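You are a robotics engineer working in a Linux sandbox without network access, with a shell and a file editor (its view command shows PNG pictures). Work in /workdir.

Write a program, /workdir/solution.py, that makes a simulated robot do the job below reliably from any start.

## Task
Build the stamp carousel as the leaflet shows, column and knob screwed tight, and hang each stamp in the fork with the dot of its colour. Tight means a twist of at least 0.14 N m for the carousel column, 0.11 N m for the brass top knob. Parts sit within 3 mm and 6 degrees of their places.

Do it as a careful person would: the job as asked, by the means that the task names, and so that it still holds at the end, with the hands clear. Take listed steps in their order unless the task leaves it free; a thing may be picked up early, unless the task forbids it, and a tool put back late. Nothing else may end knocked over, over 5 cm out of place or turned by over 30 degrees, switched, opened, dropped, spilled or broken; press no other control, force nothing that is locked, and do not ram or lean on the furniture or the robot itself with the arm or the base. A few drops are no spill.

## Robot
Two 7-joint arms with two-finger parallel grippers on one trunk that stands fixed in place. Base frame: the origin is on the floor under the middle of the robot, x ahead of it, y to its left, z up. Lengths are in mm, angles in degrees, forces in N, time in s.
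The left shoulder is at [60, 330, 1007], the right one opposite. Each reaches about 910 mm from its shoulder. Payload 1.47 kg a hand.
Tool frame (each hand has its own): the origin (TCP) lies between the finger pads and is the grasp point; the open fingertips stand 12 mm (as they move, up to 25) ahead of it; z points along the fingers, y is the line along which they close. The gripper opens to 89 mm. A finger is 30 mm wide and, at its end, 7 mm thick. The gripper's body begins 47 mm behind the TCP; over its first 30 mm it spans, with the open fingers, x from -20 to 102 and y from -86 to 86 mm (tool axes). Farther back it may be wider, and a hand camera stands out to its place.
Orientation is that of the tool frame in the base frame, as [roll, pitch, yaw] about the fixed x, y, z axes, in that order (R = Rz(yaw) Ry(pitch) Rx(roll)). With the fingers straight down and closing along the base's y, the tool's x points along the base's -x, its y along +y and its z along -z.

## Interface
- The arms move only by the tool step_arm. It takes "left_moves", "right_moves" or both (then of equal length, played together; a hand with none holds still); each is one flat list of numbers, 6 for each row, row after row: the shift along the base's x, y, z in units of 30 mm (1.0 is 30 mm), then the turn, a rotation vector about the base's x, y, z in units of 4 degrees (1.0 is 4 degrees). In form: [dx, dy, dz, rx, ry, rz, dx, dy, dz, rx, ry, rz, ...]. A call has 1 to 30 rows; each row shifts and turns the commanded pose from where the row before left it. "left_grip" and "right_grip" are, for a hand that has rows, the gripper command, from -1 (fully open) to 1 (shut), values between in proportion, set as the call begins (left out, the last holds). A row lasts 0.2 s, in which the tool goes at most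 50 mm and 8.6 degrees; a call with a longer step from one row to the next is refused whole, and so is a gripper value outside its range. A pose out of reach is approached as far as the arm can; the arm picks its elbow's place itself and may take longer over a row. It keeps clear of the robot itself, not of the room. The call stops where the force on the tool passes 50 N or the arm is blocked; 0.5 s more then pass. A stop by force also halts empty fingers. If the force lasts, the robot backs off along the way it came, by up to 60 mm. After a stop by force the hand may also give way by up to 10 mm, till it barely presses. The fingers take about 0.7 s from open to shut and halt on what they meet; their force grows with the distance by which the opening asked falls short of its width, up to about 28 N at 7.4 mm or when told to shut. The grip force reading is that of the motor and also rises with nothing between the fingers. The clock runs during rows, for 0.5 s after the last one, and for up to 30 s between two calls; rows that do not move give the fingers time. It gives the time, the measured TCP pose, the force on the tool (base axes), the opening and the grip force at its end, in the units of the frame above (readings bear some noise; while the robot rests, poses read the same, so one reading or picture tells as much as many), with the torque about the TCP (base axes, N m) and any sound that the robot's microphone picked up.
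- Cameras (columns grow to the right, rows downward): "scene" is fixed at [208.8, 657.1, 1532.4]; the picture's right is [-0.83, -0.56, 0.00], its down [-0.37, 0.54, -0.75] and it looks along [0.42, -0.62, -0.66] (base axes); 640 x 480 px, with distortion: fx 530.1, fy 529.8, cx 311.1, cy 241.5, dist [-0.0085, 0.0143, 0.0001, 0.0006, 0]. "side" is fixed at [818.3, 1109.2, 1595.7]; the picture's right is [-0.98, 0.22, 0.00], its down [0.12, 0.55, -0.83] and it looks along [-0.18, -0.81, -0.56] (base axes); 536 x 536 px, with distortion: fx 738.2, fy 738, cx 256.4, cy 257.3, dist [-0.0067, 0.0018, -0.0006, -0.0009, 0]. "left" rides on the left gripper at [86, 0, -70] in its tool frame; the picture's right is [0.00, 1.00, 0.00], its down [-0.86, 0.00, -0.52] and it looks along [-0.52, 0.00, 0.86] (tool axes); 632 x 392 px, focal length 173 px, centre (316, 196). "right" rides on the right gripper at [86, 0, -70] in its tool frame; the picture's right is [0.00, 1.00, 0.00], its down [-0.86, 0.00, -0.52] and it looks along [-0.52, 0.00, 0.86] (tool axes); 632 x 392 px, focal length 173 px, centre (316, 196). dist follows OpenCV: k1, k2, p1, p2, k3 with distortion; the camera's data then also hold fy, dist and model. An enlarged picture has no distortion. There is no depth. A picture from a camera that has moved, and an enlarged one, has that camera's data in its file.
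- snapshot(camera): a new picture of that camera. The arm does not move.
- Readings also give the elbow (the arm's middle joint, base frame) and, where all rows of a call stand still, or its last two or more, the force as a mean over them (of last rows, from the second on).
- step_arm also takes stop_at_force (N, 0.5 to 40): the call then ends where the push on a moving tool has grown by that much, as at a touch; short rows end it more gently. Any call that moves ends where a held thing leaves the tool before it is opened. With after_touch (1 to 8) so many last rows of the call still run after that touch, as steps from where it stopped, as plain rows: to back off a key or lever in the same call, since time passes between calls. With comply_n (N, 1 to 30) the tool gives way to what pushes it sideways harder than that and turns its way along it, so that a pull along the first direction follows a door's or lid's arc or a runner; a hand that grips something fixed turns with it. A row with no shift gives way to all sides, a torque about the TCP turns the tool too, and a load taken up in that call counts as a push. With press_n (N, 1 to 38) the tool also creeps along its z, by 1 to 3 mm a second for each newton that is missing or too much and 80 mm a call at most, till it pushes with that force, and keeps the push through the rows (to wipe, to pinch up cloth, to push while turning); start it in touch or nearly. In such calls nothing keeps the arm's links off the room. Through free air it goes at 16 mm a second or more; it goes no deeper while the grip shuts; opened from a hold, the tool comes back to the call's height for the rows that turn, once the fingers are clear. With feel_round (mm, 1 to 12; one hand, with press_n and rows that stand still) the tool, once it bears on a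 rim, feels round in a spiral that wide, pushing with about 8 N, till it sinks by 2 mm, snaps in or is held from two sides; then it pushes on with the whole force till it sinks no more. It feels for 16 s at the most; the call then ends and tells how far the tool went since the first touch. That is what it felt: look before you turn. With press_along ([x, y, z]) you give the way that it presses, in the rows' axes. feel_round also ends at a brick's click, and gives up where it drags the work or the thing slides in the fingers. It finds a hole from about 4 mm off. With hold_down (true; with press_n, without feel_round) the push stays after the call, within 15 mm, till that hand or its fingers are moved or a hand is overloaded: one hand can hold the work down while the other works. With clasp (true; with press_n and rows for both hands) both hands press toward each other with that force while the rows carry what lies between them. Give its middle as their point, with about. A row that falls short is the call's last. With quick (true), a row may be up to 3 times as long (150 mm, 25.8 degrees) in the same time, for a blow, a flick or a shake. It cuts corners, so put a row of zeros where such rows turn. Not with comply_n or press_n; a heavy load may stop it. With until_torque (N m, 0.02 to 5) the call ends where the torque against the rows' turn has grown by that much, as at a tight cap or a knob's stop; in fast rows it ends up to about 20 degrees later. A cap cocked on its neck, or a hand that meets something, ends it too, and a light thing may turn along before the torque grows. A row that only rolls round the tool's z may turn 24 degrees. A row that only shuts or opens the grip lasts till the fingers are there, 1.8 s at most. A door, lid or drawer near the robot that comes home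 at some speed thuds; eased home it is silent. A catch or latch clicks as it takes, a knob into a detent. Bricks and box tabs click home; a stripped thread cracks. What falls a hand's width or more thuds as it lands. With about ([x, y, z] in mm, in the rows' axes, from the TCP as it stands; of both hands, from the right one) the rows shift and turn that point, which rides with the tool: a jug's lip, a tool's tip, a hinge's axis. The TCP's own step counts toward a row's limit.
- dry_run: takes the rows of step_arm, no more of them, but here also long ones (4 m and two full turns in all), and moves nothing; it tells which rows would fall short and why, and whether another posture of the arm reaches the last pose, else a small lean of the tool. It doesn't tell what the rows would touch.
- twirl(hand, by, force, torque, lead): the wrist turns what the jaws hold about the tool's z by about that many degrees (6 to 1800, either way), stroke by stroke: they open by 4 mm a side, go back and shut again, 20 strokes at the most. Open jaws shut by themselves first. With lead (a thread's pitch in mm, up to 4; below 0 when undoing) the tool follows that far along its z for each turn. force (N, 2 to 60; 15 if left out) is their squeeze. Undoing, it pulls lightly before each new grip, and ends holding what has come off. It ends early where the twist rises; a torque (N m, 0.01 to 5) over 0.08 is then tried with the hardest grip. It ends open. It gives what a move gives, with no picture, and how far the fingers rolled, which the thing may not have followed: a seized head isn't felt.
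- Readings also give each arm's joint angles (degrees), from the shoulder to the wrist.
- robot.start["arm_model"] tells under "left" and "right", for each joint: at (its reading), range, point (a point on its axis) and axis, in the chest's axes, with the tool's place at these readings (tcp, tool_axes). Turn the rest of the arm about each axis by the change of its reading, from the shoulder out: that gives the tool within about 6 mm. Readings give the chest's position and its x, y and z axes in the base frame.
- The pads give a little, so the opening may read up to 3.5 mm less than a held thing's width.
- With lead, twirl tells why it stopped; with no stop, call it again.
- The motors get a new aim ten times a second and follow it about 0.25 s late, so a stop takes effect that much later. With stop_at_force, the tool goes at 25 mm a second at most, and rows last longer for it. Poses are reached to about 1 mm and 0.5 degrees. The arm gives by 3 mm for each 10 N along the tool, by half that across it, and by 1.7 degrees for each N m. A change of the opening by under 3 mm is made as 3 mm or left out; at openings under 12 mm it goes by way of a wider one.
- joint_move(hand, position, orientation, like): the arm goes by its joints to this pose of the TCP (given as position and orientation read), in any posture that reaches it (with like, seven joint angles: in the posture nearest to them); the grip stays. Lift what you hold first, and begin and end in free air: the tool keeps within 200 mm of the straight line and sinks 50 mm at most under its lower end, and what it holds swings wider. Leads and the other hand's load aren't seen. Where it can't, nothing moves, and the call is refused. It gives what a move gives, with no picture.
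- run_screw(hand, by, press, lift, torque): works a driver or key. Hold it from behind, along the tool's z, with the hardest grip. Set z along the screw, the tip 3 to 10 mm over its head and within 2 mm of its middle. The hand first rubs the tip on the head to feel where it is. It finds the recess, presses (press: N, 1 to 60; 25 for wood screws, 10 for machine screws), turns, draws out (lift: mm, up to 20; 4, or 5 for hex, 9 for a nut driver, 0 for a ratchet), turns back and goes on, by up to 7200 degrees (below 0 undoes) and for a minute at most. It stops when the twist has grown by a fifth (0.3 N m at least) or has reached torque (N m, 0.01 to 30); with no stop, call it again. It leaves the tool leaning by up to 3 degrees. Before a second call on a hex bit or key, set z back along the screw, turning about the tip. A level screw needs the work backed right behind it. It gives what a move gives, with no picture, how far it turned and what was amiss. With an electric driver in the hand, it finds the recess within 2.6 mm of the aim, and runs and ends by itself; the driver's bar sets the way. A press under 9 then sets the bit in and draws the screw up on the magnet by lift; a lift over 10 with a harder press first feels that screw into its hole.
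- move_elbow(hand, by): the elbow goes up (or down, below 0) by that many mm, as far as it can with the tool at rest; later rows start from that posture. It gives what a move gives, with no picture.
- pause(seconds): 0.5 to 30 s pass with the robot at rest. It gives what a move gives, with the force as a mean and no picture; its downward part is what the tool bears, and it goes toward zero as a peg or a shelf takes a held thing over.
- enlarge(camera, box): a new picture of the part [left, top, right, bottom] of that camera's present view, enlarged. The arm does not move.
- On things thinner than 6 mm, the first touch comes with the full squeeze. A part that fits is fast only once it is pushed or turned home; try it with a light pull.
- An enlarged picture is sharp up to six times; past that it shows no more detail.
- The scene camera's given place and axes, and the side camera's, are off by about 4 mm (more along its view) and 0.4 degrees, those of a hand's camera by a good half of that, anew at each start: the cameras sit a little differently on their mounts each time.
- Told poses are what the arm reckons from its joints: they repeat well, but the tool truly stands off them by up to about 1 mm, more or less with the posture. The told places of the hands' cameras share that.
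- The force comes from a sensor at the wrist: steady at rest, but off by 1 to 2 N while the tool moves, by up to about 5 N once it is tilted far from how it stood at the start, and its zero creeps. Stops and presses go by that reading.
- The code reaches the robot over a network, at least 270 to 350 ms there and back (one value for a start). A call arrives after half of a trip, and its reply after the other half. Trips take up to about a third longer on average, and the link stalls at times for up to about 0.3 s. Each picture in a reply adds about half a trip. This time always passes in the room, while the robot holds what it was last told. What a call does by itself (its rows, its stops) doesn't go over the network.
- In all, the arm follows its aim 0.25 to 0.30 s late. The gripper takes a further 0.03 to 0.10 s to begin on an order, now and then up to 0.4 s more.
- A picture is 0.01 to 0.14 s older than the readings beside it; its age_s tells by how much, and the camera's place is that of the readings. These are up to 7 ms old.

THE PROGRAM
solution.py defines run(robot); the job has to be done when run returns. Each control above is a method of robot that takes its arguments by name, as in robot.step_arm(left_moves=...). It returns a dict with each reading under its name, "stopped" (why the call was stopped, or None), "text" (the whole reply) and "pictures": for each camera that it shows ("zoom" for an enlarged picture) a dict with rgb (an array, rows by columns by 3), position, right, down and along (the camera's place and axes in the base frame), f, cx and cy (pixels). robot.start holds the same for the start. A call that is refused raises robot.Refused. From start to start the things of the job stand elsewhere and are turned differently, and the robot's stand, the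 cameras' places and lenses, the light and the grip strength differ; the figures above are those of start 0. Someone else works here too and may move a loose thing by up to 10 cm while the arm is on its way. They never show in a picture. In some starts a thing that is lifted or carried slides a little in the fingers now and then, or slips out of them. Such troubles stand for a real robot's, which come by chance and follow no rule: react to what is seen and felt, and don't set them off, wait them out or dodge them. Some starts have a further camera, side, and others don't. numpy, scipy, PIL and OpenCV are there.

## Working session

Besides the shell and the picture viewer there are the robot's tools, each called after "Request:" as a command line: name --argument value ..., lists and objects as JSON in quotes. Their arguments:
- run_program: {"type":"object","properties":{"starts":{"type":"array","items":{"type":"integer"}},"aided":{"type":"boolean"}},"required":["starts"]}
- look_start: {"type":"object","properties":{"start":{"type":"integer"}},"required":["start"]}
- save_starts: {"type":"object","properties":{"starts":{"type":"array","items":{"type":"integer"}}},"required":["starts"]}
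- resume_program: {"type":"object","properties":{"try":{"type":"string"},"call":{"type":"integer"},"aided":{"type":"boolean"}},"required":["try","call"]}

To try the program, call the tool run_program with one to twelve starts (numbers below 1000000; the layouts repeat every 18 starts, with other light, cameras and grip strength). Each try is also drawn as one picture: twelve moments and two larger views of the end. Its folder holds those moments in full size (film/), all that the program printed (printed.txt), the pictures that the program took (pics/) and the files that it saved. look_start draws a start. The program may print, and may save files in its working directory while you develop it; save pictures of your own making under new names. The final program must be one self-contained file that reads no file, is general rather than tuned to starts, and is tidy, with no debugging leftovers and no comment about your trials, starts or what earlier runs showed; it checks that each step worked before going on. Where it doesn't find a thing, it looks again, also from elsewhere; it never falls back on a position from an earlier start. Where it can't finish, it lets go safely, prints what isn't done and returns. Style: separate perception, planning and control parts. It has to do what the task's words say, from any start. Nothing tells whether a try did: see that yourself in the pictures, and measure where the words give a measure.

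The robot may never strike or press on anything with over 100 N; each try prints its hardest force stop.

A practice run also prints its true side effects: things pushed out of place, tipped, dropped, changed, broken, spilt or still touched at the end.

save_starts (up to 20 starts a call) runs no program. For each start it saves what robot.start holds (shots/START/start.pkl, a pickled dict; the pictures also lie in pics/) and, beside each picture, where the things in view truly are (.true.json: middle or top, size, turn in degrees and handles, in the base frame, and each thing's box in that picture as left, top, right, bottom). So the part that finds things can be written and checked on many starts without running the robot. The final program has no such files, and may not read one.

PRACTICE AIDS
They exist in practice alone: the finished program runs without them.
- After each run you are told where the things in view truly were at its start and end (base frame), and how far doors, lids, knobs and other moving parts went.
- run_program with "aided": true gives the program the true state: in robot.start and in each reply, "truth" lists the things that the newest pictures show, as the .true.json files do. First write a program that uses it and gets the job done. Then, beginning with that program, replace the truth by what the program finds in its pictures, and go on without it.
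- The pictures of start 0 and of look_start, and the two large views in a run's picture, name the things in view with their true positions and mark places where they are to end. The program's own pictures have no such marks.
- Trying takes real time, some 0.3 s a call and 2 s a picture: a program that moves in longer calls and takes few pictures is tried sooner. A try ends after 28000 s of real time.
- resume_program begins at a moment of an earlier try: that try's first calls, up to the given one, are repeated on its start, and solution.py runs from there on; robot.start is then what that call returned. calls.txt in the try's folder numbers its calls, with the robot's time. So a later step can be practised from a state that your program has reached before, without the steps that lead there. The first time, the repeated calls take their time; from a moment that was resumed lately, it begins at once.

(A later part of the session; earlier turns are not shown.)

```bash
cd /workdir; sed -n 1,330p src/p3*
```

```text
# ======================================================================================
# Planning: reach, clearance, routes, viewpoints, grasps and resting spots
# ======================================================================================

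WRIST_BACK, WRIST_ASIDE, UPPER_ARM, FOREARM, REACH = 246.4, 76.0, 297.6, 351.2, 640.0
AMPLE = 30.0                    # clearances are counted up to this
LEANS = (0, 10, 20, 30, 40, 50)
SPINS = np.arange(0, 360, 15)
ENTRY_RING, ENTRY_LIFT = 100.0, 10.0    # where a stamp begins its way into the fork
CARRY_HEIGHTS = (16, 38, 62, 90, 120, 150, 180, 215)    # of a part's underside over the table
# What a part can catch on, from the top down: the height over its seat, and how near it must be to pass.
RIMS = {"column": ((14.0, 0.6),), "wheel": ((33.0, 2.3), (22.0, 0.4)), "knob": ((11.0, 0.6),)}


class Crowded(Trouble):
    """No hand can get at a part as things stand."""


class Posture:
    """The arm's shape at a stack of hand poses, with the elbow up."""

    def __init__(self, hand, poses):
        tool = tool_frame(poses)
        along = tool[:, :3, 2]
        flange = tool[:, :3, 3] - WRIST_BACK * along - SHOULDERS[hand]
        forearm = unit(flange * (1, 1, 0)) - 0.05 * UP
        for _ in range(3):
            outward = unit(forearm - dot(forearm, along) * along)
            wrist = flange - WRIST_ASIDE * outward
            span = np.linalg.norm(wrist, axis=1, keepdims=True)
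            bend = np.arccos(np.clip((FOREARM ** 2 + span ** 2 - UPPER_ARM ** 2) / (2 * FOREARM * span), -1, 1))
            pitch = np.arcsin(wrist[:, 2:] / span) - bend - np.radians(12.75)
            level = unit(wrist * (1, 1, 0))
            forearm = level * np.cos(pitch) + UP * np.sin(pitch)
        self.span, self.level, self.forearm, self.wrist = span[:, 0], level, forearm, wrist + SHOULDERS[hand]
        self.wrist_bend = np.degrees(np.arccos(np.clip(dot(forearm, along)[:, 0], -1, 1)))
        self.wrist_roll = np.degrees(np.arccos(np.clip(dot(outward, tool[:, :3, 0])[:, 0], -1, 1)))
        bent_to = unit(along - dot(along, forearm) * forearm)
        overhand = dot(bent_to, level * np.sin(pitch) - UP * np.cos(pitch))[:, 0] > 0.2
        self.regular = (self.wrist_bend > 14) & overhand & (self.span > 280)
        self.reachable = self.regular & (self.span < REACH) & (self.wrist_roll < 150)

    @property
    def strain(self):
        return (2 * ramp(self.span, REACH - 25, REACH) + 2 * ramp(self.wrist_roll, 100, 150)
                + self.wrist_roll / 180 + 2 * ramp(self.wrist_bend, 30, 14))


def bearing(hand, place):
    return np.degrees(np.arctan2(place[1] - SHOULDERS[hand][1], place[0] - SHOULDERS[hand][0]))


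def unwound(hand, q):
    """The same pose with its azimuth within half a turn of the arm's own direction."""
    toward = bearing(hand, q)
    return np.r_[q[:3], toward + wrap(q[3] - toward), q[4]]


def within_reach(hand, poses):
    """The poses drawn toward the shoulder by as much as they lie out of reach."""
    poses = np.array(poses, float)
    for _ in range(3):
        posture = Posture(hand, poses)
        poses[:, :3] -= posture.level * 1.05 * np.maximum(posture.span - REACH, 0)[:, None]
    return poses


def loaded_skin(opening, load):
    skin = hand_skin(int(round(opening)))
    return np.concatenate([skin, carry(load[1], load[0].skin)]) if load else skin


def clearance(scene, hand, poses, opening, load=None, without=()):
    """For each pose: the least gap between hand, forearm or load and all that stands about."""
    if len(poses) > 100:
        return np.concatenate([clearance(scene, hand, poses[k:k + 100], opening, load, without)
                               for k in range(0, len(poses), 100)])
    skin, posture = loaded_skin(opening, load), Posture(hand, poses)
    forearm = posture.wrist[:, None] - posture.forearm[:, None] * np.arange(0, 240, 30)[:, None]
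    points = np.concatenate([carry(tool_frame(poses), skin), forearm], 1)
    girth = np.tile(np.r_[np.zeros(len(skin)), np.full(forearm.shape[1], 58.0)], len(poses))
    owner = np.repeat(np.arange(len(poses)), points.shape[1])
    points = points.reshape(-1, 3)
    bottom = points[:, 2] - girth
    gaps = np.minimum(bottom.reshape(len(poses), -1).min(1) - scene.floor(), AMPLE)
    for part in scene.placed([*without, load and load[0]]):
        corners = carry(part.pose, np.concatenate([solid.corners for solid in part.bulk]))
        low, high = corners.min(0) - AMPLE, corners.max(0) + AMPLE
        near = np.flatnonzero(bottom < high[2])
        for axis in (1, 0):
            along = points[near, axis]
            near = near[(along + girth[near] > low[axis]) & (along - girth[near] < high[axis])]
        if len(near):
            local = carry(inverse(part.pose), points[near])
            np.minimum.at(gaps, owner[near], np.min([s.distance(local) for s in part.bulk], 0) - girth[near])
    wall = (scene.wall() - points[:, 0] - girth).reshape(len(poses), -1).min(1)
    return np.minimum(gaps, wall)


def measure(poses, stride, swing):
    """The length walked along these poses, in steps of so many mm or degrees."""
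    steps = np.diff(poses, axis=0)
    lengths = np.maximum(np.linalg.norm(steps[:, :3], axis=1) / stride, np.hypot(steps[:, 3], steps[:, 4]) / swing)
    return np.r_[0, np.cumsum(lengths + 1e-9)]


def resample(poses, walked, stops):
    return np.stack([np.interp(stops, walked, column) for column in np.transpose(poses)], -1)


def refine(corners):
    """Poses close enough together for checking the clearance along a route."""
    walked = measure(corners, 9, 4)
    return resample(corners, walked, np.linspace(0, walked[-1], int(walked[-1]) + 3))


def plan_route(scene, hand, start, goal, opening, load=None):
    """Poses from start to goal: up, across and down, where possible over all the loose things."""
    goal = unwound(hand, goal)
    hang = start[2] - carry(tool_frame(start), loaded_skin(opening, load))[:, 2].min()
    is_far = np.linalg.norm(goal[:2] - start[:2]) > 40
    wanted = min(20.0, clearance(scene, hand, np.array([start, goal]), opening, load).min() - 1)
    routes = []
    for rise, inward in itertools.product((0, 25, 50, 80, 120, 170, 230), (0, 90, 180)):
        height = max(start[2], goal[2]) + rise
        above = [np.r_[q[:2], height, q[3:]] for q in (start, goal)]
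        middle = shifted((above[0] + above[1]) / 2, (-inward, 0, 0))
        corners = np.array([start, above[0], middle, above[1], goal])
        too_low = max(0.0, scene.tallest_loose(load) + 15 + hang - height) * is_far
        off_table = max(0.0, scene.table_span[0][0] - middle[0]) if load else 0.0
        routes.append((measure(corners, 1, np.inf)[-1] + 4 * (too_low + off_table), corners))
    if not is_far:
        routes.append((0.0, np.array([start, goal])))
    best = (-np.inf, None)
    for _, corners in sorted(routes, key=lambda route: route[0]):
        poses = refine(corners)
        poses[1:-1] = within_reach(hand, poses[1:-1])
        if Posture(hand, poses[1:-1]).regular.all():
            gap = clearance(scene, hand, poses[1:-1], opening, load).min()
            if gap >= wanted:
                return poses
            best = best_of([best, (gap, poses)])
    if best[0] < min(4.0, wanted):
        raise Trouble("there is no free way for the %s hand" % hand)
    return best[1]


def has_route(scene, hand, start, goal, load):
    try:
        plan_route(scene, hand, unwound(hand, start), goal, load[0].width, load)
    except Trouble:
        return False
    return True


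def drop_risk(scene, spots, heights):
    """How much harm a fall from these heights over these spots would do: most near the table's edges."""
    low, high = scene.table_span
    inside = np.min([spots[..., 0] - low[0], spots[..., 1] - low[1], high[1] - spots[..., 1]], 0)
    return heights / 15 + 40 * np.exp(-np.maximum(inside + 45, 0) / (10 + 0.3 * heights))


def cheapest_path(points, costs, first, last):
    """The flat indices along the cheapest path through a lattice with a cost for each mm; or None."""
    index, points, costs = np.arange(costs.size).reshape(costs.shape), points.reshape(-1, 3), costs.ravel()
    padded = np.pad(index, 1, constant_values=-1)
    neighbours = [np.roll(padded, step, (0, 1, 2))[1:-1, 1:-1, 1:-1] for step in itertools.product((-1, 0, 1), repeat=3)]
    starts, ends = np.tile(index.ravel(), len(neighbours)), np.ravel(neighbours)
    usable = (ends > starts) & np.isfinite(costs[starts] + costs[ends])
    starts, ends = starts[usable], ends[usable]
    weights = (np.linalg.norm(points[starts] - points[ends], axis=1) + 0.1) * (costs[starts] + costs[ends])
    graph = coo_matrix((weights, (starts, ends)), shape=(costs.size, costs.size))
    onward, path = dijkstra(graph, directed=False, indices=last, return_predecessors=True)[1], [first]
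    while path[-1] >= 0 and path[-1] != last:
        path.append(onward[path[-1]])
    return path if path[-1] == last else None


def plan_low_route(scene, hand, start, goal, opening, load):
    """Poses from start to goal that keep the load low, round the other things and off the table's edges."""
    goal = unwound(hand, goal)
    way = (goal - start)[:3] * (1, 1, 0)
    count = int(round(np.linalg.norm(way) / 22))
    if count == 0:
        return plan_route(scene, hand, start, goal, opening, load)
    ground = TABLE + start[2] - carry(tool_frame(start) @ load[1], load[0].corners)[:, 2].min()
    levels = [z for z in ground + np.array(CARRY_HEIGHTS) if min(abs(z - start[2]), abs(z - goal[2])) > 8]
    levels = np.unique([start[2], goal[2], *levels])
    ahead, aside, up = np.meshgrid(np.arange(-3, count + 4) / count, np.arange(-8, 9) * 22, levels, indexing="ij")
    points = start[:3] + np.stack([ahead, aside, up - start[2]], -1) @ [way, unit(np.cross(UP, way)), UP]
    gone, left = (np.linalg.norm(points - q[:3], axis=-1).ravel() for q in (start, goal))
    poses = np.c_[points.reshape(-1, 3), start[3:] + np.outer(gone / (gone + left), goal[3:] - start[3:])]
    ends, posture = [gone.argmin(), left.argmin()], Posture(hand, poses)
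    usable = posture.regular & (posture.span < REACH + 3) & (gone + left < 22 * count + 420)
    usable[ends], gaps = True, np.full(len(poses), -np.inf)
    gaps[usable] = clearance(scene, hand, poses[usable], opening, load)
    least = min(6.0, gaps[ends].min() - 1)
    heights = np.maximum(poses[:, 2] - ground, 0)
    beside = np.min([detour(poses[:, :3], [part.spot]) - part.radius for part in scene.placed([scene.leaflet])], 0)
    overhang = ramp(beside - load[0].radius, 25, 0) * ramp(heights, 16, 60)
    costs = 1 + drop_risk(scene, poses, heights) + 12 * overhang + 25 * ramp(gaps, 17, 5)
    costs[gaps < least] = np.inf
    for _ in range(12):
        path = cheapest_path(points, costs.reshape(ahead.shape), *ends)
        if path is None:
            break
        route = refine(poses[path])
        gaps = clearance(scene, hand, route, opening, load)
        if gaps.min() >= least:
            return route
        nearest = np.argsort(np.linalg.norm(poses[path, :3] - route[gaps.argmin(), :3], axis=1))[:2]
        costs[np.take(path, nearest)] *= 3
    return plan_route(scene, hand, start, goal, opening, load)


def slant(direction, slope):
    """The unit vector that rises at a slope toward a direction."""
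    return heading(direction) * np.cos(np.radians(slope)) + UP * np.sin(np.radians(slope))


def plan_viewpoint(scene, hand, view, part, wish, distance, tilts, sight=None, sides=()):
    """A hand pose from which the camera sees the part well, turned and tilted much as wished.

    The camera stands over the part, unless the wished direction of the part in the picture
    (down, right) is given as sight, or the sides from which it should be seen."""
    targets = carry(part.pose, part.landmarks)
    middle = (targets.min(0) + targets.max(0)) / 2
    options = np.array(list(itertools.product(
        (0, -25, 25, -50, 50, -90, 90, -130, 130), tilts, (1, 1.2, 1.45, 1.8),
        (-42, -34, -26, -14, 0), (0, -20, 20, -40, 40))), float)
    turn, tilt, far, down, right = options.T
    poses = np.c_[np.zeros((len(options), 3)), wish[3] + turn, tilt]
    eyes = tool_frame(poses) @ CAMERA_MOUNT
    rays = unit(np.c_[np.tan(np.radians(right)), np.tan(np.radians(down)), np.ones(len(options))])
    rays = np.einsum("nij,nj->ni", eyes[:, :3, :3], rays)
    poses[:, :3] = middle - distance * far[:, None] * rays - eyes[:, :3, 3]
    posture = Posture(hand, poses)
    cost = np.abs(turn) / 25 + np.abs(tilt - wish[4]) / 10 + 6 * (far - 1) + posture.strain / 2
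    if sight:
        cost += np.hypot(down - sight[0], right - sight[1]) / 10
    elif sides:
        cost += 90 * (1 + (rays @ np.transpose(sides)).min(1)) + np.abs(right) / 30
    else:
        cost += 12 * (1 + rays[:, 2]) + np.abs(right) / 20
    is_over_all = poses[:, 2] > scene.tallest_loose(None) + 40
    order = [k for k in np.argsort(cost) if posture.reachable[k] and (is_over_all[k] or not sides)]
    best = (np.inf, None)
    for first in range(0, len(order), 30):
        batch = order[first:first + 30]
        for k, gap in zip(batch, clearance(scene, hand, poses[batch], view.opening, view.load)):
            if cost[k] >= best[0]:
                return best[1]
            if gap > 15:
                trial = View(view.camera, tool_frame(poses[k]), view.opening, view.load)
                hidden = 1 - trial.shows(trial.cover(scene, part), targets).mean()
                best = min(best, (cost[k] + 20 * hidden, poses[k]), key=lambda option: option[0])
    if best[1] is None:
        raise Trouble("the %s hand can't get a view of the %s" % (hand, part.name))
    return best[1]


def opening_for(part):
    return part.width + 22.0


def hover_for(part):
    """How far over its grasp the hand waits and looks."""
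    return 55.0 if part.pose is not None and part.is_fallen else part.height - part.lowest_tip + 28.0


def grasp_frame(part, lean, spin):
    """The part's frame in the tool's, held as deep as the fingertips' lower corner allows."""
    sine, cosine = np.sin(np.radians(lean)), np.cos(np.radians(lean))
    aside = -10 * sine
    depth = FINGERTIP - (part.grip_height - part.lowest_tip - (12 + aside) * sine) / cosine
    tool = tool_frame((0, 0, part.grip_height, spin, lean)) @ frame((-aside, 0, -min(depth, FINGERTIP - 3)))
    return inverse(tool)


def holding_pose(part, pose, grasp):
    """The hand pose that brings the held part to this pose; exact at the point where it joins."""
    joint = np.array([0, 0, STAMP_HANG - 10 if part.name.endswith("stamp") else 0.0])
    q = tool_pose(pose @ inverse(grasp))
    return shifted(q, carry(pose, joint) - carry(tool_frame(q) @ grasp, joint))


def stage_costs(scene, hand, part, poses, stages, spare=0.0, caution=0.0, opening=None):
    """The cost of working at each pose, infinite where it can't be done.

    The stages are the shifts from the pose that the hand must reach too. Spare is reach kept in
    reserve, caution the cost of a close shave."""
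    cost, opening = (poses[:, 4] / 10) ** 2, opening_for(part) if opening is None else opening
    for shift in stages:
        posture = Posture(hand, poses + np.r_[shift, 0, 0])
        cost = cost + np.where(posture.reachable & (posture.span < REACH - spare), posture.strain / len(stages), np.inf)
    for shift in stages:
        alive = np.flatnonzero(np.isfinite(cost))
        if len(alive):
            gaps = clearance(scene, hand, poses[alive] + np.r_[shift, 0, 0], opening, without=[part])
            tightness = 4 * ramp(gaps, 20, 0) / len(stages) + caution * ramp(gaps, 7, 1)
            cost[alive] += np.where(gaps > 1.0 + spare / 8, tightness, np.inf)
    return cost


def grasp_costs(scene, hand, part, pose, stages, leans, **options):
    """stage_costs for each lean (rows) and spin (columns) of the hand on the part at this pose."""
    cost = np.full((len(LEANS), len(SPINS)), np.inf)
    for row, lean in enumerate(LEANS):
        if lean in leans:
            poses = np.array([tool_pose(pose @ inverse(grasp_frame(part, lean, spin))) for spin in SPINS])
            cost[row] = stage_costs(scene, hand, part, poses, stages, **options)
    return cost


def table_costs(scene, hand, part, pose, spare=0.0):
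    return grasp_costs(scene, hand, part, pose, [0 * UP, hover_for(part) * UP], LEANS, spare=spare, caution=25)


def entry_shift(scene, seat):
    """From a stamp's seat to where it begins its way in."""
    return unit((seat[:3, 3] - scene.wheel.place) * (1, 1, 0)) * (ENTRY_RING - FORK_RING) + ENTRY_LIFT * UP


def seat_costs(scene, hand, part):
    seat = scene.seat(part)
    if part in scene.stamps:
        stages = [0 * UP, entry_shift(scene, seat), entry_shift(scene, seat) + 55 * UP, 35 * UP]
        return grasp_costs(scene, hand, part, seat, stages, LEANS[:4])
    stages = [0 * UP, (RIMS[part.name][0][0] + 12) * UP]
```

```bash
cd /workdir; sed -n 331,600p src/p3*; cat src/p4*
```

```text
    return grasp_costs(scene, hand, part, seat, stages, LEANS[:3] if part is scene.wheel else (0,))


def room(scene, part, spots):
    """For each spot on the table: how far it is from the other things, and from where stamps will hang."""
    gaps = [np.linalg.norm((spots - scene.foot.place)[..., :2], axis=-1) - 105,
            np.linalg.norm((spots - scene.loading_spot())[..., :2], axis=-1) - 10,
            -carry(inverse(frame(scene.leaflet.place, yaw_of(scene.leaflet.pose))), spots)[..., 0]]
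    for other in scene.placed(without=[part, scene.leaflet]):
        gaps += [np.linalg.norm((spots - point)[..., :2], axis=-1) - other.radius
                 for point in carry(other.pose, other.spine)]
    return np.min(gaps, 0)


def detour(spots, places):
    return sum(np.linalg.norm((spots - place)[..., :2], axis=-1) for place in places)


def free_spots(scene, part, *near):
    """Spots for the part amid the others, where the table surely is; those nearest to the places come first."""
    low, high = scene.table_span
    spots = np.array(list(itertools.product(np.arange(low[0], high[0], 22), np.arange(low[1], high[1], 22), [TABLE])))
    spots = spots[room(scene, part, spots) > part.radius + 25]
    return spots[np.argsort(detour(spots, near))]


class Transfer:
    """One carry: which hand takes the part how, and the pose at which it lets go."""

    def __init__(self, hand, grasp, target, is_final=False):
        self.hand, self.grasp, self.target, self.is_final = hand, grasp, target, is_final


def turn_table(first, second):
    """Costs of two works with one grasp, by (lean, spin at the first, turn of the part between)."""
    return np.stack([first + np.roll(second, -k, 1) for k in range(len(SPINS))], -1)


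def cheapest(costs, hands):
    """(cost, hand, lean, spin, turn) of the least entry among the hands' turn tables."""
    index = np.unravel_index(np.argmin(costs), costs.shape)
    return costs[index], hands[index[0]], LEANS[index[1]], SPINS[index[2]], SPINS[index[3]]


def plan_transfer(scene, part, turn_costs, bias, keep_off=None):
    """The next carry of a part: to its seat if one grasp does for both ends, else to a spot between.

    turn_costs rates each turn of the part on its seat, bias each (hand, lean, spin). With keep_off,
    the part only has to get away from that thing."""
    hands = list(SHOULDERS)
    takes = [table_costs(scene, hand, part, part.pose) + bias[k] for k, hand in enumerate(hands)]
    best = (np.inf, None)
    goal = scene.loading_spot() if part in scene.stamps else scene.foot.spot
    spots = free_spots(scene, part, part.spot, goal, goal)
    if keep_off:
        spots = spots[np.linalg.norm(spots - keep_off.spot, axis=1) > 125 + part.radius]
    else:
        seat = scene.seat(part)
        puts = [seat_costs(scene, hand, part) for hand in hands]
        cost, hand, lean, spin, turn = cheapest(np.array(list(map(turn_table, takes, puts))) + turn_costs, hands)
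        best = (cost, Transfer(hand, grasp_frame(part, lean, spin), seat @ frame(yaw=turn), True))
    usable = 0
    for spot in spots:
        if best[0] < 18 + usable / 3 or usable == 30:
            break
        leaves = [table_costs(scene, hand, part, frame(spot), spare=8.0) for hand in hands]
        costs = np.array(list(map(turn_table, takes, leaves)))
        if not keep_off:
            onward = np.array(list(map(turn_table, puts, leaves))).min((0, 1, 2))
            costs = costs + np.min([np.roll(onward, k) + turn_costs[k] for k in range(len(SPINS))], 0)
        cost, hand, lean, spin, turn = cheapest(costs, hands)
        usable += np.isfinite(cost)
        cost += 14 + np.diff(detour(np.array([spots[0], spot]), [part.spot, goal, goal]))[0] / 50
        if cost < best[0]:
            best = (cost, Transfer(hand, grasp_frame(part, lean, spin), frame(spot, turn)))
    if not np.isfinite(best[0]):
        raise Crowded("no grasp can bring the %s to its place" % part.name)
    return best[1]


def rests(scene, hand, load, tilt, spots):
    """Some poses, at the first of these spots that will do, for putting down the load with the hand at this tilt."""
    part, grasp = load
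    tool = tool_frame((0, 0, 0, 0, tilt))
    bottom = carry(tool @ grasp, part.corners)[:, 2].min()
    drop = max(0.0, bottom + 1 - carry(tool, hand_skin(int(part.width)))[:, 2].min())
    stance = frame((drop - bottom) * UP - carry(tool @ grasp, part.balance * UP) * (1, 1, 0)) @ tool @ grasp
    turns, found = np.array([frame(yaw=azimuth) @ stance for azimuth in SPINS]), []
    for rank, spot in enumerate(spots if drop < 6 else ()):
        targets = frame(spot) @ turns
        poses = np.array([tool_pose(target @ inverse(grasp)) for target in targets])
        costs = stage_costs(scene, hand, part, poses, [0 * UP, 60 * UP], 8.0, 10) + np.sqrt(rank) / 2
        costs[room(scene, part, carry(targets, part.spine)).min(1) < part.radius + 15] = np.inf
        found += [(costs[k], targets[k]) for k in np.argsort(costs)[::3] if np.isfinite(costs[k])]
        if len(found) > 40:
            break
    return [target for _, target in sorted(found, key=lambda option: option[0])]


def plan_rest(scene, hand, q, load):
    """A pose on the table near the hand at which it can put down its load, upright if possible."""
    for tilt in (tool_pose(inverse(load[1]))[4], q[4]):
        for target in rests(scene, hand, load, tilt, free_spots(scene, load[0], q[:3])):
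            return target
    raise Trouble("there is no room to put down the " + load[0].name)


def lying_grasps(scene, part):
    """(cost, hand, hand pose) for each way to take a fallen part across its axis."""
    middle, along = carry(part.pose, part.balance * UP), np.degrees(np.arctan2(part.pose[1, 2], part.pose[0, 2]))
    azimuths = SPINS[::2] if part.is_upside_down else (along, along + 180)
    options = np.array(list(itertools.product(azimuths, range(-45, 71, 5), (0, 4, 8), (4, 6, 9))), float)
    azimuth, tilt, aside, depth = options.T
    poses = np.c_[np.zeros((len(options), 3)), azimuth, tilt]
    held = np.c_[-np.sign(tilt) * aside, 0 * aside, FINGERTIP - depth]
    poses[:, :3] = middle - np.einsum("nij,nj->ni", tool_frame(poses)[:, :3, :3], held)
    skin, found = carry(tool_frame(poses), hand_skin(int(part.width))), []
    for hand in SHOULDERS:
        costs = stage_costs(scene, hand, part, poses, [0 * UP, hover_for(part) * UP], caution=10) + aside / 4 + 24 / depth
        costs[skin[..., 2].min(1) < TABLE + part.heights[0] + 1.5] = np.inf
        best = costs.reshape(-1, 9).argmin(1) + np.arange(0, len(costs), 9)
        found += [(costs[k], hand, poses[k]) for k in best if np.isfinite(costs[k])]
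    return found


def lying_transfers(scene, part, hand, q, tilt, spots):
    """The carries in which the hand takes a fallen part at this pose and puts it down at this tilt."""
    load = part, inverse(tool_frame(q)) @ part.pose
    for target in rests(scene, hand, load, tilt, spots):
        if has_route(scene, hand, raised(q, 40), raised(holding_pose(part, target, load[1]), 30), load):
            yield Transfer(hand, load[1], target)


def plan_tipping(scene, part, doubt):
    """A carry in which the hand tips a fallen part upright, or onto its side if it is upside down; or None."""
    options = []
    for cost, hand, q in lying_grasps(scene, part):
        tips = (-70, 70) if part.is_upside_down else (np.sign(heading(q[3]) @ part.pose[:3, 2]) * lean_of(part.pose),)
        options += [(cost + ((q[4] + tip) / 10) ** 2 + doubt(), hand, q, q[4] + tip) for tip in tips if -50 < q[4] + tip < 76]
    for _, hand, q, tilt in sorted(options, key=lambda option: option[0])[:8]:
        for plan in lying_transfers(scene, part, hand, q, tilt, free_spots(scene, part, part.place)):
            return plan
    return None


def plan_righting(scene, part, doubt):
    """The next carry of a fallen part: tipping it up, or else laying it where that can be done."""
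    plan, spots = plan_tipping(scene, part, doubt), free_spots(scene, part, part.place)
    if plan:
        return plan
    spots = spots[np.argsort(-room(scene, part, spots))][::3]
    for _, hand, q in sorted(lying_grasps(scene, part), key=lambda option: option[0] + doubt())[:4]:
        for plan in itertools.islice(lying_transfers(scene, part, hand, q, q[4], spots), 12):
            fallen, part.pose = part.pose, plan.target
            onward, part.pose = plan_tipping(scene, part, doubt), fallen
            if onward:
                return plan
    raise Crowded("the fallen %s can't be stood up" % part.name)


def plan_drag(scene, part, doubt):
    """The hand, its pose with the shut fingertips on top of a low part, and the shift that draws it into the open."""
    top = np.r_[carry(part.pose, part.cores[0])[:2], TABLE + part.heights[1]]
    azimuth, tilt = np.array(list(itertools.product(SPINS, range(-30, 61, 10))), float).T
    poses = np.c_[np.zeros((len(tilt), 3)), azimuth, tilt]
    edges = np.c_[-14 * np.sign(tilt), 0 * tilt, FINGERTIP + 0 * tilt]
    poses[:, :3] = top - np.einsum("nij,nj->ni", tool_frame(poses)[:, :3, :3], edges)
    shifts = np.array([length * heading(direction) for direction in SPINS for length in (50, 80)])
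    gaps = room(scene, part, carry(part.pose, part.spine) + np.linspace(0, shifts, 5)[:, :, None]).min(2)
    costs = (drop_risk(scene, part.spot + shifts, 0.0) - np.minimum(gaps[-1], 70) / 5
             + 20 * (gaps.min(0) < min(gaps[0, 0] - 3, part.radius)) + doubt(len(shifts)))
    for shift in shifts[np.argsort(costs)[:6]]:
        options = [stage_costs(scene, hand, part, poses, [0 * UP, 30 * UP, shift / 2, shift], caution=10, opening=0)
                   for hand in SHOULDERS]
        hand, best = np.unravel_index(np.argmin(options), np.shape(options))
        if np.isfinite(options[hand][best]):
            return list(SHOULDERS)[hand], poses[best], shift
    return None


def plan_retake(scene, part, doubt):
    """The hand and the grasp for a part that is on the carousel, but not as it should be."""
    hands, turn = list(SHOULDERS), yaw_of(scene.seat(part)) - yaw_of(part.pose)
    costs = np.array([seat_costs(scene, hand, part) for hand in hands])
    if part in scene.stamps:
        costs = costs + np.roll(costs, -int(round(turn / 15)), 2)
    cost, hand, lean, spin, _ = cheapest((costs + doubt(costs.shape))[..., None], hands)
    if not np.isfinite(cost):
        raise Crowded("no hand can get at the " + part.name)
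    return hand, grasp_frame(part, lean, spin) @ frame(yaw=-turn)


def plan_loading_side(scene):
    """The side of the carousel on which stamps are best hung: near them, in easy reach, off the table's edges."""
    bare, stamps = Scene(), [stamp for stamp in scene.stamps if stamp.pose is not None]
    bare.leaflet.pose, bare.wheel.pose, bare.is_surveyed = scene.leaflet.pose, scene.seat(scene.wheel), True
    takes = [np.mean([min(table_costs(bare, hand, stamp, stamp.pose).min(), 20) for stamp in stamps] or 0)
             for hand in SHOULDERS]
    costs = []
    for direction in SPINS:
        bare.forks[COLOURS[0]] = direction
        entry = scene.foot.spot + (ENTRY_RING + 15) * heading(direction)
        puts = [seat_costs(bare, hand, bare.stamps[0]).min() for hand in SHOULDERS]
        way = np.mean([np.linalg.norm(stamp.spot - entry) for stamp in stamps] or 0)
        costs.append(min(np.add(takes, puts)) + drop_risk(scene, entry, 90.0) + way / 25)
    return SPINS[np.argmin(costs)]


def swung(scene, q, turn):
    """The hand's poses on an arc about the wheel's axis."""
    axis, turns = scene.wheel.place, np.linspace(0, turn, int(abs(turn) / 4) + 2)
    return np.array([np.r_[carry(frame(axis, each), q[:3] - axis), q[3] + each, q[4]] for each in turns])


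def plan_wheel_turn(scene, hand, q, stamp):
    """By how much to turn the wheel with the stamp held in its fork, so that an empty one faces the loading side."""
    waiting = [other for other in scene.stamps if other is not stamp and not other.mounted]
    options = [(0.0, 0.0)] if not waiting else []
    for turn in np.arange(-90.0, 91.0, 5.0) if waiting else ():
        arc = swung(scene, unwound(hand, q), turn)
        poses = np.array([*arc, raised(arc[-1], -ENTRY_LIFT), raised(arc[-1], 30)])
        posture, mounted = Posture(hand, poses), [part for part in scene.placed() if part.mounted]
        is_free = posture.reachable.all() and clearance(scene, hand, poses, opening_for(stamp), without=mounted).min() > 8
        if is_free or turn == 0:
            miss = min(scene.off_loading_side(other, turn) + 30 * other.is_lost for other in waiting)
            options.append((miss / 5 + abs(turn) / 20 + posture.strain[-1], turn))
    return min(options)[1]


def plan_upright(scene, part, hand_now):
    """The hand, and its upright pose on the part's axis, from which it can turn the part both ways."""
    options = []
    for hand in SHOULDERS:
        q = tool_pose(part.pose @ inverse(grasp_frame(part, 0, 0)))
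        q[3:] = bearing(hand, q), 0.0
        poses = np.array([q + (0, 0, 0, turn, 0) for turn in range(-135, 136, 45)])
        cost = stage_costs(scene, hand, part, poses, [0 * UP]).max()
        options.append((cost + 5 * (hand != hand_now), hand, q))
    cost, hand, q = min(options, key=lambda option: option[0])
    if not np.isfinite(cost):
        raise Trouble("no hand can stand upright over the " + part.name)
    return hand, q


class PegSearch:
    """Where a peg may stand from its measured place, given the spots at which the part has caught.

    The gaps tell for each rim, from the top down, how near the part must be to pass it."""

    def __init__(self, gaps):
        self.gaps, self.spots = gaps, grid(3.5, 0.125)
        distance = np.linalg.norm(self.spots, axis=1)
        self.belief = np.exp(-(distance / 0.6) ** 2 / 2) + 0.06 * np.exp(-(distance / 1.4) ** 2 / 2)

    def best_offset(self):
        side = int(np.sqrt(len(self.spots)))
        chance = cv2.GaussianBlur(self.belief.reshape(side, side), (0, 0), 0.7 * self.gaps[-1] / 0.125)
        return self.spots[chance.argmax()]

    def note_catch(self, offset, rim):
        distance = np.linalg.norm((self.spots - offset)[:, :2], axis=1)
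        passes = [0.02 + 0.93 * ramp(distance, 1.25 * gap + 0.1, 0.75 * gap - 0.1) for gap in self.gaps]
        self.belief *= np.prod(passes[:rim] + [1 - passes[rim]], 0)
        self.belief /= self.belief.max()

# ======================================================================================
# Control: one arm's moves, grips and pictures
# ======================================================================================

STILL = [0.0] * 6
SIDE_STIFFNESS = 6.7            # N for each mm that the arm gives across the tool


class Arm:
    def __init__(self, robot, hand, readings):
        self.robot, self.hand, self.readings = robot, hand, readings
        self.camera = Camera()
        self.load = None        # (part, its frame in the tool's) while something is held
        self.grip_width = 0.0   # the opening with which it is held
        self.aim = self.tool    # the commanded pose, from which the rows count
        model = robot.start["arm_model"][hand]
        self.roll_sense = np.sign(np.dot(model["axis"][6], model["tool_axes"][2]))

    def call(self, control, **arguments):
        try:
            reply = getattr(self.robot, control)(**arguments)
        except self.robot.Refused as refusal:
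            raise Trouble("%s was refused: %s" % (control, refusal))
        self.readings.update(reply)
        return reply

    def reading(self, name):
        return np.array(self.readings[self.hand + "_" + name], float)

    @property
    def opening(self):
        return float(self.reading("width"))

    @property
    def tool(self):
        roll, pitch, yaw = self.reading("orientation")
        return frame(self.reading("position"), yaw, pitch, roll)

    @property
    def q(self):
        """The hand's commanded pose, with the azimuth on the turn that the wrist's last joint is on."""
        q = tool_pose(self.aim)
        guess = bearing(self.hand, q) - self.roll_sense * self.reading("joint angles")[6]
        q[3] = guess + wrap(q[3] - guess)
        return q

    @property
    def view(self):
        return View(self.camera, self.tool, self.opening, self.load)

    def twist(self):
        """The torque on the tool about its own z."""
        return float(self.reading("wrist_torque") @ self.tool[:3, 2])

    def play(self, poses, rests=2, **options):
        """Go through the poses, one a row. Returns why the move was stopped, or None."""
        tools = np.concatenate([self.aim[None], tool_frame(poses)])
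        turns = Rotation.from_matrix(tools[1:, :3, :3] @ tools[:-1, :3, :3].transpose(0, 2, 1))
        rows = np.c_[np.diff(tools[:, :3, 3], axis=0) / 30, turns.as_rotvec(degrees=True) / 4].tolist()
        rows += [STILL] * rests
        for first in range(0, len(rows), 30):
            moves = {self.hand + "_moves": [value for row in rows[first:first + 30] for value in row]}
            stopped = self.call("step_arm", **moves, **options)["stopped"]
            if stopped:
                break
        # Single readings scatter more than the arm strays, so they correct the aim only in part.
        error = inverse(tools[-1]) @ self.tool
        error = np.r_[error[:3, 3], Rotation.from_matrix(error[:3, :3]).as_rotvec(degrees=True)]
        is_astray = stopped or np.linalg.norm(error[:3]) > 3 or np.linalg.norm(error[3:]) > 2
        self.aim = self.tool if is_astray else tools[-1] @ nudge(error * (0.3 if rests == 2 else 0))
        self.check_load()
        return stopped

    def check_load(self):
        """Fingers that have closed further have lost the part, or hold a thinner piece of it higher up."""
        if not self.load or self.opening > self.grip_width - 5:
            return
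        (part, grasp), self.grip_width = self.load, self.opening
        if self.opening > 3 and lean_of(self.tool @ grasp) < 30:
            self.load = part, grasp @ frame(-part.sinkage(self.opening) * UP)
            raise Trouble("the %s slid far in the fingers" % part.name)
        below = on_table(carry(self.tool @ grasp, part.balance * UP))
        self.load, part.pose, part.is_lost = None, frame(below, yaw_of(self.tool @ grasp)), True
        raise Trouble("the %s slipped out of the fingers" % part.name)

    def follow(self, route, stride=36.0):
        """Go along a route in free air, starting and ending softly."""
        walked = measure(route, stride, 7.0)
        count = int(np.ceil(walked[-1] + 1.5))
        pace = np.minimum(np.minimum(np.arange(1, count + 1), np.arange(count, 0, -1)) / 2.3, 1)
        stopped = self.play(resample(route, walked, walked[-1] * np.cumsum(pace) / pace.sum()))
        if stopped or np.linalg.norm(self.q[:3] - route[-1][:3]) > 6 or abs(wrap(self.q[3] - route[-1][3])) > 4:
            raise Trouble("the %s hand did not get there (%s)" % (self.hand, stopped))

    def line(self, goal, stride):
        start = self.q
        goal = np.r_[goal[:3], start[3] + wrap(goal[3] - start[3]), goal[4]]
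        return np.linspace(start, goal, int(measure(np.array([start, goal]), stride, 5.0)[-1]) + 2)

    def move(self, goal, stride=20.0):
        self.follow(self.line(goal, stride), stride)

    def rise(self, height, stride=20.0):
        self.move(within_reach(self.hand, [raised(self.q, height)])[0], stride)

    def feel(self, goal, force=3.0, stride=1.0):
        """Move in a straight line until something is touched. Returns whether it was."""
        line = self.line(goal, stride)
        if not self.play(line[1:], rests=1, stop_at_force=force):
            return False
        way = unit(line[-1, :3] - line[0, :3])
        self.aim = tool_frame(shifted(np.r_[line[0, :3], line[-1, 3:]], way * (way @ (self.q[:3] - line[0, :3]))))
        return True

    def sink(self, height, free_force):
        """Lower the hand to this height, or as far as it goes, giving way to what pushes it sideways."""
        for _ in range(5):
            if not self.feel(np.r_[self.q[:2], height - 2.5, self.q[3:]], 3.0, 1.2) or self.q[2] < height + 1.5:
                return
            push = (self.reading("force") - free_force) * (1, 1, 0)
            self.play([shifted(self.q, push / SIDE_STIFFNESS)])

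    def set_fingers(self, opening):
        command = float(np.clip(1 - 2 * opening / 89, -1, 1))
        self.call("step_arm", **{self.hand + "_moves": STILL, self.hand + "_grip": command})

    def open(self, opening):
        self.load = None
        if abs(self.opening - opening) > 3:
            self.set_fingers(opening)

    def twirl(self, **arguments):
        reply = self.call("twirl", hand=self.hand, **arguments)
        self.aim = self.tool
        return reply

    @property
    def is_tangled(self):
        return np.abs(self.reading("joint angles")[[0, 2, 4]]).max() > 85

    def untangle(self):
        """Bring the arm's joints back toward the middle of their ranges; the hand must be in free air."""
        if self.is_tangled:
            easy = self.reading("joint angles") * (0, 0, 0, 1, 0, 1, 0)
            easy[0] = bearing(self.hand, self.q)
            self.call("joint_move", hand=self.hand, position=self.reading("position").tolist(),
                      orientation=self.reading("orientation").tolist(), like=easy.tolist())
            self.aim = self.tool

    def picture(self, points=None, box=None):
        """A picture enlarged on these points or on a box of the camera's view, else the whole view."""
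        if points is not None:
            pixels = self.view.project(points)
            low, high = np.clip(pixels.min(0) - 6, 0, PICTURE), np.clip(pixels.max(0) + 6, 0, PICTURE)
            half = np.array(PICTURE) / 2 * max(((high - low) / PICTURE).max(), 1 / 6)
            middle = np.clip((low + high) / 2, half, PICTURE - half)
            box = np.r_[middle - half, middle + half].round()
        if box is None:
            data = self.call("snapshot", camera=self.hand)["pictures"][self.hand]
        else:
            data = self.call("enlarge", camera=self.hand, box=[int(edge) for edge in box])["pictures"]["zoom"]
        self.check_load()
        return Picture(self.camera, data, self.opening, self.load)
```

```bash
cd /workdir; sed -n 1,330p src/p5*
```

```text
# ======================================================================================
# The job
# ======================================================================================

SURVEY = {"right": [(470, -60, 1120, 0, 35), (450, -330, 1120, 0, 35)],
          "left": [(450, 330, 1120, 0, 35), (470, 60, 1120, 0, 35)]}
SECOND_SURVEY = {"right": [(560, -230, 1120, 0, 35), (370, -130, 1120, 0, 35), (400, -470, 1120, 0, 35)],
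                 "left": [(400, 470, 1120, 0, 35), (370, 130, 1120, 0, 35), (560, 230, 1120, 0, 35)]}
SURVEY_BOX = (96, 0, 536, 273)
PARKED = {"left": (400, 500, 1130, 25, 0), "right": (400, -500, 1130, -25, 0)}
# For calibrating: the hand's turn and tilt, the distance, and where in the picture the foot shall lie.
FOOT_VIEWS = ((0, 30, 270, (-14, 20)), (0, 30, 370, (-26, -20)), (-110, 0, 270, None), (-60, 0, 235, None),
              (0, 0, 270, (0, 0)), (60, 0, 235, (0, 0)), (110, 0, 270, None))
FORK_SPARE, FORK_PLAY = 3.0, 1.2   # how far from its seat the fork's end is felt for, and how far the end is from it
# The thread's lead, how high over its seat the part stands when put on, and the twist that counts as tight.
THREADS = {"column": (1.25, 5.5, 0.14), "knob": (1.0, 6.0, 0.11)}


def extent(part, pose, margin=0.0):
    """Points that span a part at this pose, for framing a picture."""
    corners = carry(pose, np.concatenate([solid.corners for solid in part.marks]))
    return np.concatenate([corners + margin * heading(angle) for angle in (0, 90, 180, 270)])


class Job:
    def __init__(self, robot):
        readings = dict(robot.start)
        self.arms = {hand: Arm(robot, hand, readings) for hand in SHOULDERS}
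        self.arm = None
        self.scene = Scene()
        self.uncalibrated = list(SHOULDERS)
        self.chance = np.random.default_rng(0)
        self.unhung = list(self.scene.stamps)
        self.is_troubled = False
        self.failures = 0       # in the step at hand; plans are varied the more, the more there were

    # ---- getting about ----

    def travel(self, goal):
        arm = self.arm
        plan, stride = (plan_low_route, 18.0) if arm.load else (plan_route, 36.0)
        arm.follow(plan(self.scene, arm.hand, arm.q, np.asarray(goal, float), arm.opening, arm.load), stride)

    def park(self):
        if self.arm:
            self.travel(PARKED[self.arm.hand])
            self.arm.untangle()
            self.arm = None

    def use(self, hand):
        """One arm works at a time; the other waits at its side."""
        if self.arm is not self.arms[hand] or self.arm.is_tangled:
            self.park()
            self.arm = self.arms[hand]
        return self.arm

    def nearest_arm(self, part):
        """The arm at work if it is near enough to look at the part, else the one that is nearer."""
        spans = {hand: max(np.linalg.norm(part.place - SHOULDERS[hand]), 700) for hand in SHOULDERS}
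        return self.use(min(self.this_arm_first(spans), key=spans.get))

    def this_arm_first(self, hands):
        return sorted(hands, key=lambda hand: self.arms[hand] is not self.arm)

    # ---- finding and measuring ----

    def survey(self, poses):
        pictures = []
        for hand in self.this_arm_first(poses):
            arm = self.use(hand)
            for q in poses[hand]:
                self.travel(q)
                pictures.append(arm.picture(box=SURVEY_BOX))
            if hand in self.uncalibrated:
                learn_table_tint(pictures[-len(poses[hand]):])
        return pictures

    def get_ready(self):
        """Find the leaflet and the foot, and on the foot how each hand's camera sits on its mount."""
        scene = self.scene
        for hand in self.this_arm_first(SHOULDERS):
            self.use(hand).rise(1130 - self.arm.q[2])
        pictures = self.survey(SECOND_SURVEY if self.failures % 2 else SURVEY)
        scene.leaflet.pose = scene.foot.pose = None
        scene.leaflet.pose = find_leaflet(scene, pictures)
        scene.foot.pose = find_foot_roughly(scene, pictures)
        if scene.leaflet.pose is None or scene.foot.pose is None:
            raise Trouble("the leaflet or the foot was not found")
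        for hand in self.this_arm_first(self.uncalibrated):
            self.calibrate(hand)

    def calibrate(self, hand):
        arm, scene, pictures = self.use(hand), self.scene, []
        for turn, tilt, distance, sight in FOOT_VIEWS:
            wish = (0, 0, 0, bearing(hand, scene.foot.place) + turn, tilt)
            self.travel(plan_viewpoint(scene, hand, arm.view, scene.foot, wish, distance, (tilt,), sight))
            pictures.append(arm.picture(extent(scene.foot, scene.foot.pose, 14)))
        if not calibrate_camera(scene, pictures):
            raise Trouble("the %s camera's views of the foot don't agree" % hand)
        self.uncalibrated.remove(hand)

    def take_stock(self):
        """Find all the parts, before any hand goes low."""
        scene, pictures = self.scene, []
        for poses in (SURVEY, SECOND_SURVEY):
            missing = [part for part in scene.parts if part.pose is None]
            pictures += self.survey(poses) if missing else []
            for part in missing:
                self.look_for(part, pictures, WORK_AREA)
        if scene.column.pose is None:
            self.find(scene.column)
        places = [part.place for part in scene.placed(without=[scene.leaflet])]
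        scene.table_span, scene.is_surveyed = (np.min(places, 0), np.max(places, 0)), True

    def look_for(self, part, pictures, area, stances=(UPRIGHT,), least=None):
        """Look for a part in an area of the table, and note what is seen of it."""
        found = [find_resting(self.scene, part, pictures, area, stance) for stance in stances]
        score, pose = max(found, key=lambda option: option[0] + 0.08 * (option is found[0]))
        if score < (least or part.least_clarity):
            return False
        self.note(part, pose, pictures)
        return True

    def note(self, part, pose, pictures):
        """Take over a new pose, keeping track of the label's side and the forks' colours."""
        scene, before = self.scene, part.pose
        if part in scene.stamps and lean_of(pose) > 30:
            part.label = 0.0
        elif part in scene.stamps:
            if before is not None and abs(wrap(yaw_of(pose) - yaw_of(before))) > 90:
                pose = pose @ frame(yaw=180)
            if before is None or part.is_lost or part.mismatch(pose) > 16:
                part.label = 0.0
            part.label += label_evidence(scene, part, pictures, pose)
            if part.label < 0:
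                pose, part.label = pose @ frame(yaw=180), -part.label
        if part is scene.wheel:
            pose = read_dots(scene, pictures, pose)
        if before is not None and (part.mounted or part is scene.foot):
            for other in scene.placed():
                if other in scene.stamps and other.mounted:
                    other.pose = pose @ inverse(before) @ other.pose
                elif other is not part and (other.mounted or other is scene.foot):
                    other.pose = frame(pose[:3, 3] - before[:3, 3]) @ other.pose
        part.pose, part.is_lost = pose, False

    def look_at(self, part, distance, margin, wish, sides=()):
        """A picture of a part from over it or from one of these sides, with the hand turned about as wished."""
        arm, tilts = self.arm, (0, 15, 30, 45) if sides else (0, 15, 30)
        self.travel(plan_viewpoint(self.scene, arm.hand, arm.view, part, wish, distance, tilts, sides=sides))
        return arm.picture(extent(part, part.pose, margin))

    def look_twice(self, part, distance, margin, slope=None):
        """Two pictures of a part with the hand turned either way: from over it, or at a slope from two sides."""
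        arm, pictures = self.nearest_arm(part), []
        arm.open(89)
        toward = bearing(arm.hand, part.place) + self.chance.uniform(-12, 12)
        for way in (-1, 1) if arm.q[3] < toward else (1, -1):
            sides = [slant(toward + 115 * way, slope)] if slope else ()
            pictures.append(self.look_at(part, distance, margin, (0, 0, 0, toward + 40 * way, 15), sides))
        return pictures

    def look_at_side(self, stamp, faces):
        """A picture of one of these long faces of a stamp's block: -1 for that with the label, 1 for the other."""
        arm, swing = self.nearest_arm(stamp), self.chance.uniform(-20, 20)
        sides = [slant(yaw_of(stamp.pose) + 90 * face + swing, 48) for face in faces]
        return self.look_at(stamp, 190 if stamp.mounted else 240, 20, (0, 0, 0, bearing(arm.hand, stamp.place), 20), sides)

    def look_round(self, part, radius):
        """Look for a part, standing or fallen, within a radius of where it is believed to be."""
        part.is_lost = True
        pictures = self.look_twice(part, 200 + radius, radius + part.height / 2, 66)
        return self.look_for(part, pictures, around(part.spot, radius), self.scene.stances(part))

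    def find(self, part):
        """Look for a part round where it was, then all over the table."""
        pictures = []
        if part.pose is not None and self.look_round(part, 130):
            return
        for poses in (SURVEY, SECOND_SURVEY):
            part.is_lost = True
            pictures += self.survey(poses)
            if self.look_for(part, pictures, WORK_AREA, self.scene.stances(part), 0.35) and self.look_round(part, 30):
                return
        part.is_lost = True
        raise Trouble("the %s was not found" % part.name)

    def read_label(self, stamp):
        """Look at a stamp's long faces until it is clear which one bears the label."""
        for faces in ((-1, 1), (-1,), (1,)):
            if stamp.label <= 0.6 and not stamp.is_fallen:
                if not self.look_for(stamp, [self.look_at_side(stamp, faces)], around(stamp.place, 15)):
                    self.find(stamp)

    def gone_things(self, but):
        """The loose things that are in plain view and not where they were."""
        scene, picture = self.scene, self.arm.picture()
        return [part for part in scene.placed(without=[scene.leaflet, *but])
                if not part.mounted and not part.is_lost and has_gone(scene, part, picture)]

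    def measure_load(self):
        """See how the part sits in the fingers now."""
        arm = self.arm
        part, grasp = arm.load
        score, grasp = find_in_fingers(self.scene, arm.picture(extent(part, arm.tool @ grasp, 12)))
        if score > 0.25:
            arm.load = (part, grasp)

    def measure_carousel(self, wish):
        """Measure the topmost piece of the carousel from close by; the rest goes along with it."""
        scene = self.scene
        base = scene.wheel if scene.wheel.mounted else scene.column if scene.column.mounted else scene.foot
        distance = {scene.foot: 190, scene.column: 210, scene.wheel: 150}[base]
        pictures = [self.look_at(base, distance, 12, wish + (0, 0, 0, turn, 0)) for turn in (40, -40)]
        self.note_carousel(base, pictures)

    def note_carousel(self, base, pictures):
        yaws = range(-28, 29, 4) if base is self.scene.wheel else (0,)
        score, pose = find_near(self.scene, base, pictures, base.pose, 7, yaws)
        if score < base.least_clarity:
            self.scene.foot.is_lost = True
            raise Trouble("the %s is not where it was" % base.name)
        self.note(base, pose, pictures)

    def feel_top(self, part):
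        """How high over its seat the column, the wheel or the knob is felt to be; None if it isn't there."""
        scene, believed = self.scene, part.pose
        highest = RIMS[part.name][0][0] if part.is_lost else 0.0
        part.pose = scene.seat(part) @ frame(highest * UP)
        try:
            hand, q = plan_upright(scene, part, self.arm.hand if self.arm else None)
            arm, q[2] = self.use(hand), scene.seat(part)[2, 3] + part.height + FINGERTIP
            self.travel(within_reach(hand, [raised(q, highest + 14)])[0])
            arm.open(15 if part is scene.wheel else 0)
            arm.move(raised(q, highest + 10))
            is_there = arm.feel(raised(q, -5), 2.5)
            height = arm.q[2] - q[2] if is_there else None
            arm.rise(20)
        finally:
            part.pose = believed
        return height

    def review(self, latest):
        """Look at the carousel from above, and at the latest stamp from the side too.
        Notes the stamps that don't hang as they should."""
        scene = self.scene
        pictures = self.look_twice(scene.wheel, 190, 45)
        self.note_carousel(scene.wheel, pictures)
        for stamp in scene.stamps:
            if stamp.mounted or stamp.is_lost:
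                seat = scene.seat(stamp)
                if stamp.mounted:
                    seat = frame(seat[:3, 3], yaw_of(stamp.pose))
                below = frame(on_table(seat[:3, 3])) if stamp.mounted else stamp.pose
                stamp.mounted, stamp.is_lost = True, True
                score, pose = find_near(scene, stamp, pictures, seat, 19)
                stamp.mounted, stamp.is_lost = score > 0.35, score <= 0.35
                stamp.pose = pose if stamp.mounted else below
        if latest.mounted:
            picture = self.look_at_side(latest, (-1 if scene.misturn(latest) < 90 else 1,))
            latest.pose = find_hanging(scene, latest, picture)
        self.unhung = [stamp for stamp in scene.stamps if not scene.hangs_right(stamp)]

    # ---- taking and putting ----

    def grip(self, part, grasp):
        """From over the part, go down and shut the fingers on it."""
        arm = self.arm
        goal = holding_pose(part, part.pose, grasp)
        arm.move(raised(goal, hover_for(part) - 20))
        is_touched = arm.feel(goal, 4.0, 4.0)
        if is_touched and arm.q[2] > goal[2] + 5:
            mishap = "the fingers met something on the way to the " + part.name
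        else:
            arm.play([raised(arm.q, 1.5) if is_touched else goal])
            grasp = inverse(arm.tool) @ part.pose
            arm.set_fingers(0)
            mishap = abs(arm.opening - part.width) > 3.5 and "the grip on the %s failed" % part.name
        if mishap:
            arm.open(opening_for(part))
            arm.move(raised(goal, hover_for(part)))
            part.is_lost = not part.mounted
            raise Trouble(mishap)
        arm.load, arm.grip_width = (part, frame((0, -carry(grasp, part.balance * UP)[1], 0)) @ grasp), arm.opening
        part.pose, part.mounted = None, False

    def pick(self, part, plan, checked):
        """Take the part. Returns False, with the hand empty, if things stand otherwise than planned."""
        arm, planned = self.use(plan.hand), part.pose
        arm.open(opening_for(part))
        self.travel(raised(holding_pose(part, planned, plan.grasp), hover_for(part)))
        moved = self.gone_things(but=[part, *checked])
        if not self.look_for(part, [arm.picture(extent(part, planned, 14))], around(part.spot, 12), [part.stance()]):
            moved.append(part)
        for other in moved:
            checked.add(other)
            self.find(other)
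        if moved or part.mismatch(planned) > 6:
            return False
        self.grip(part, plan.grasp)
        arm.rise(CARRY_HEIGHTS[0], 10.0)
        self.measure_load()
        return True

    def release(self):
        """Open the fingers, note where the part stays, and rise clear of it."""
        arm = self.arm
        part, grasp = arm.load
        part.pose = arm.tool @ grasp
        arm.open(opening_for(part))
        lowest = carry(arm.tool, hand_skin(int(opening_for(part))))[:, 2].min()
        arm.rise(carry(part.pose, part.corners)[:, 2].max() - lowest + 18)

    def set_down(self, target):
        """Lower the held part at the target until the table bears it, and let go."""
        arm = self.arm
        part = arm.load[0]
        self.travel(raised(holding_pose(part, target, arm.load[1]), CARRY_HEIGHTS[0]))
        self.measure_load()
        goal = holding_pose(part, target, arm.load[1])
        arm.move(np.r_[goal[:2], max(arm.q[2], goal[2] + 10), goal[3:]])
        if not arm.feel(raised(goal, 5), 3.0, 3.0) and not arm.feel(raised(goal, -25), 2.5):
            raise Trouble("the table was not felt under the " + part.name)
        is_as_planned = abs(arm.q[2] - goal[2]) < 5 and lean_of(target) < 30
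        self.release()
        part.pose = frame(part.spot, yaw_of(part.pose) * (len(part.yaws) > 1))
        part.is_lost = not is_as_planned
```

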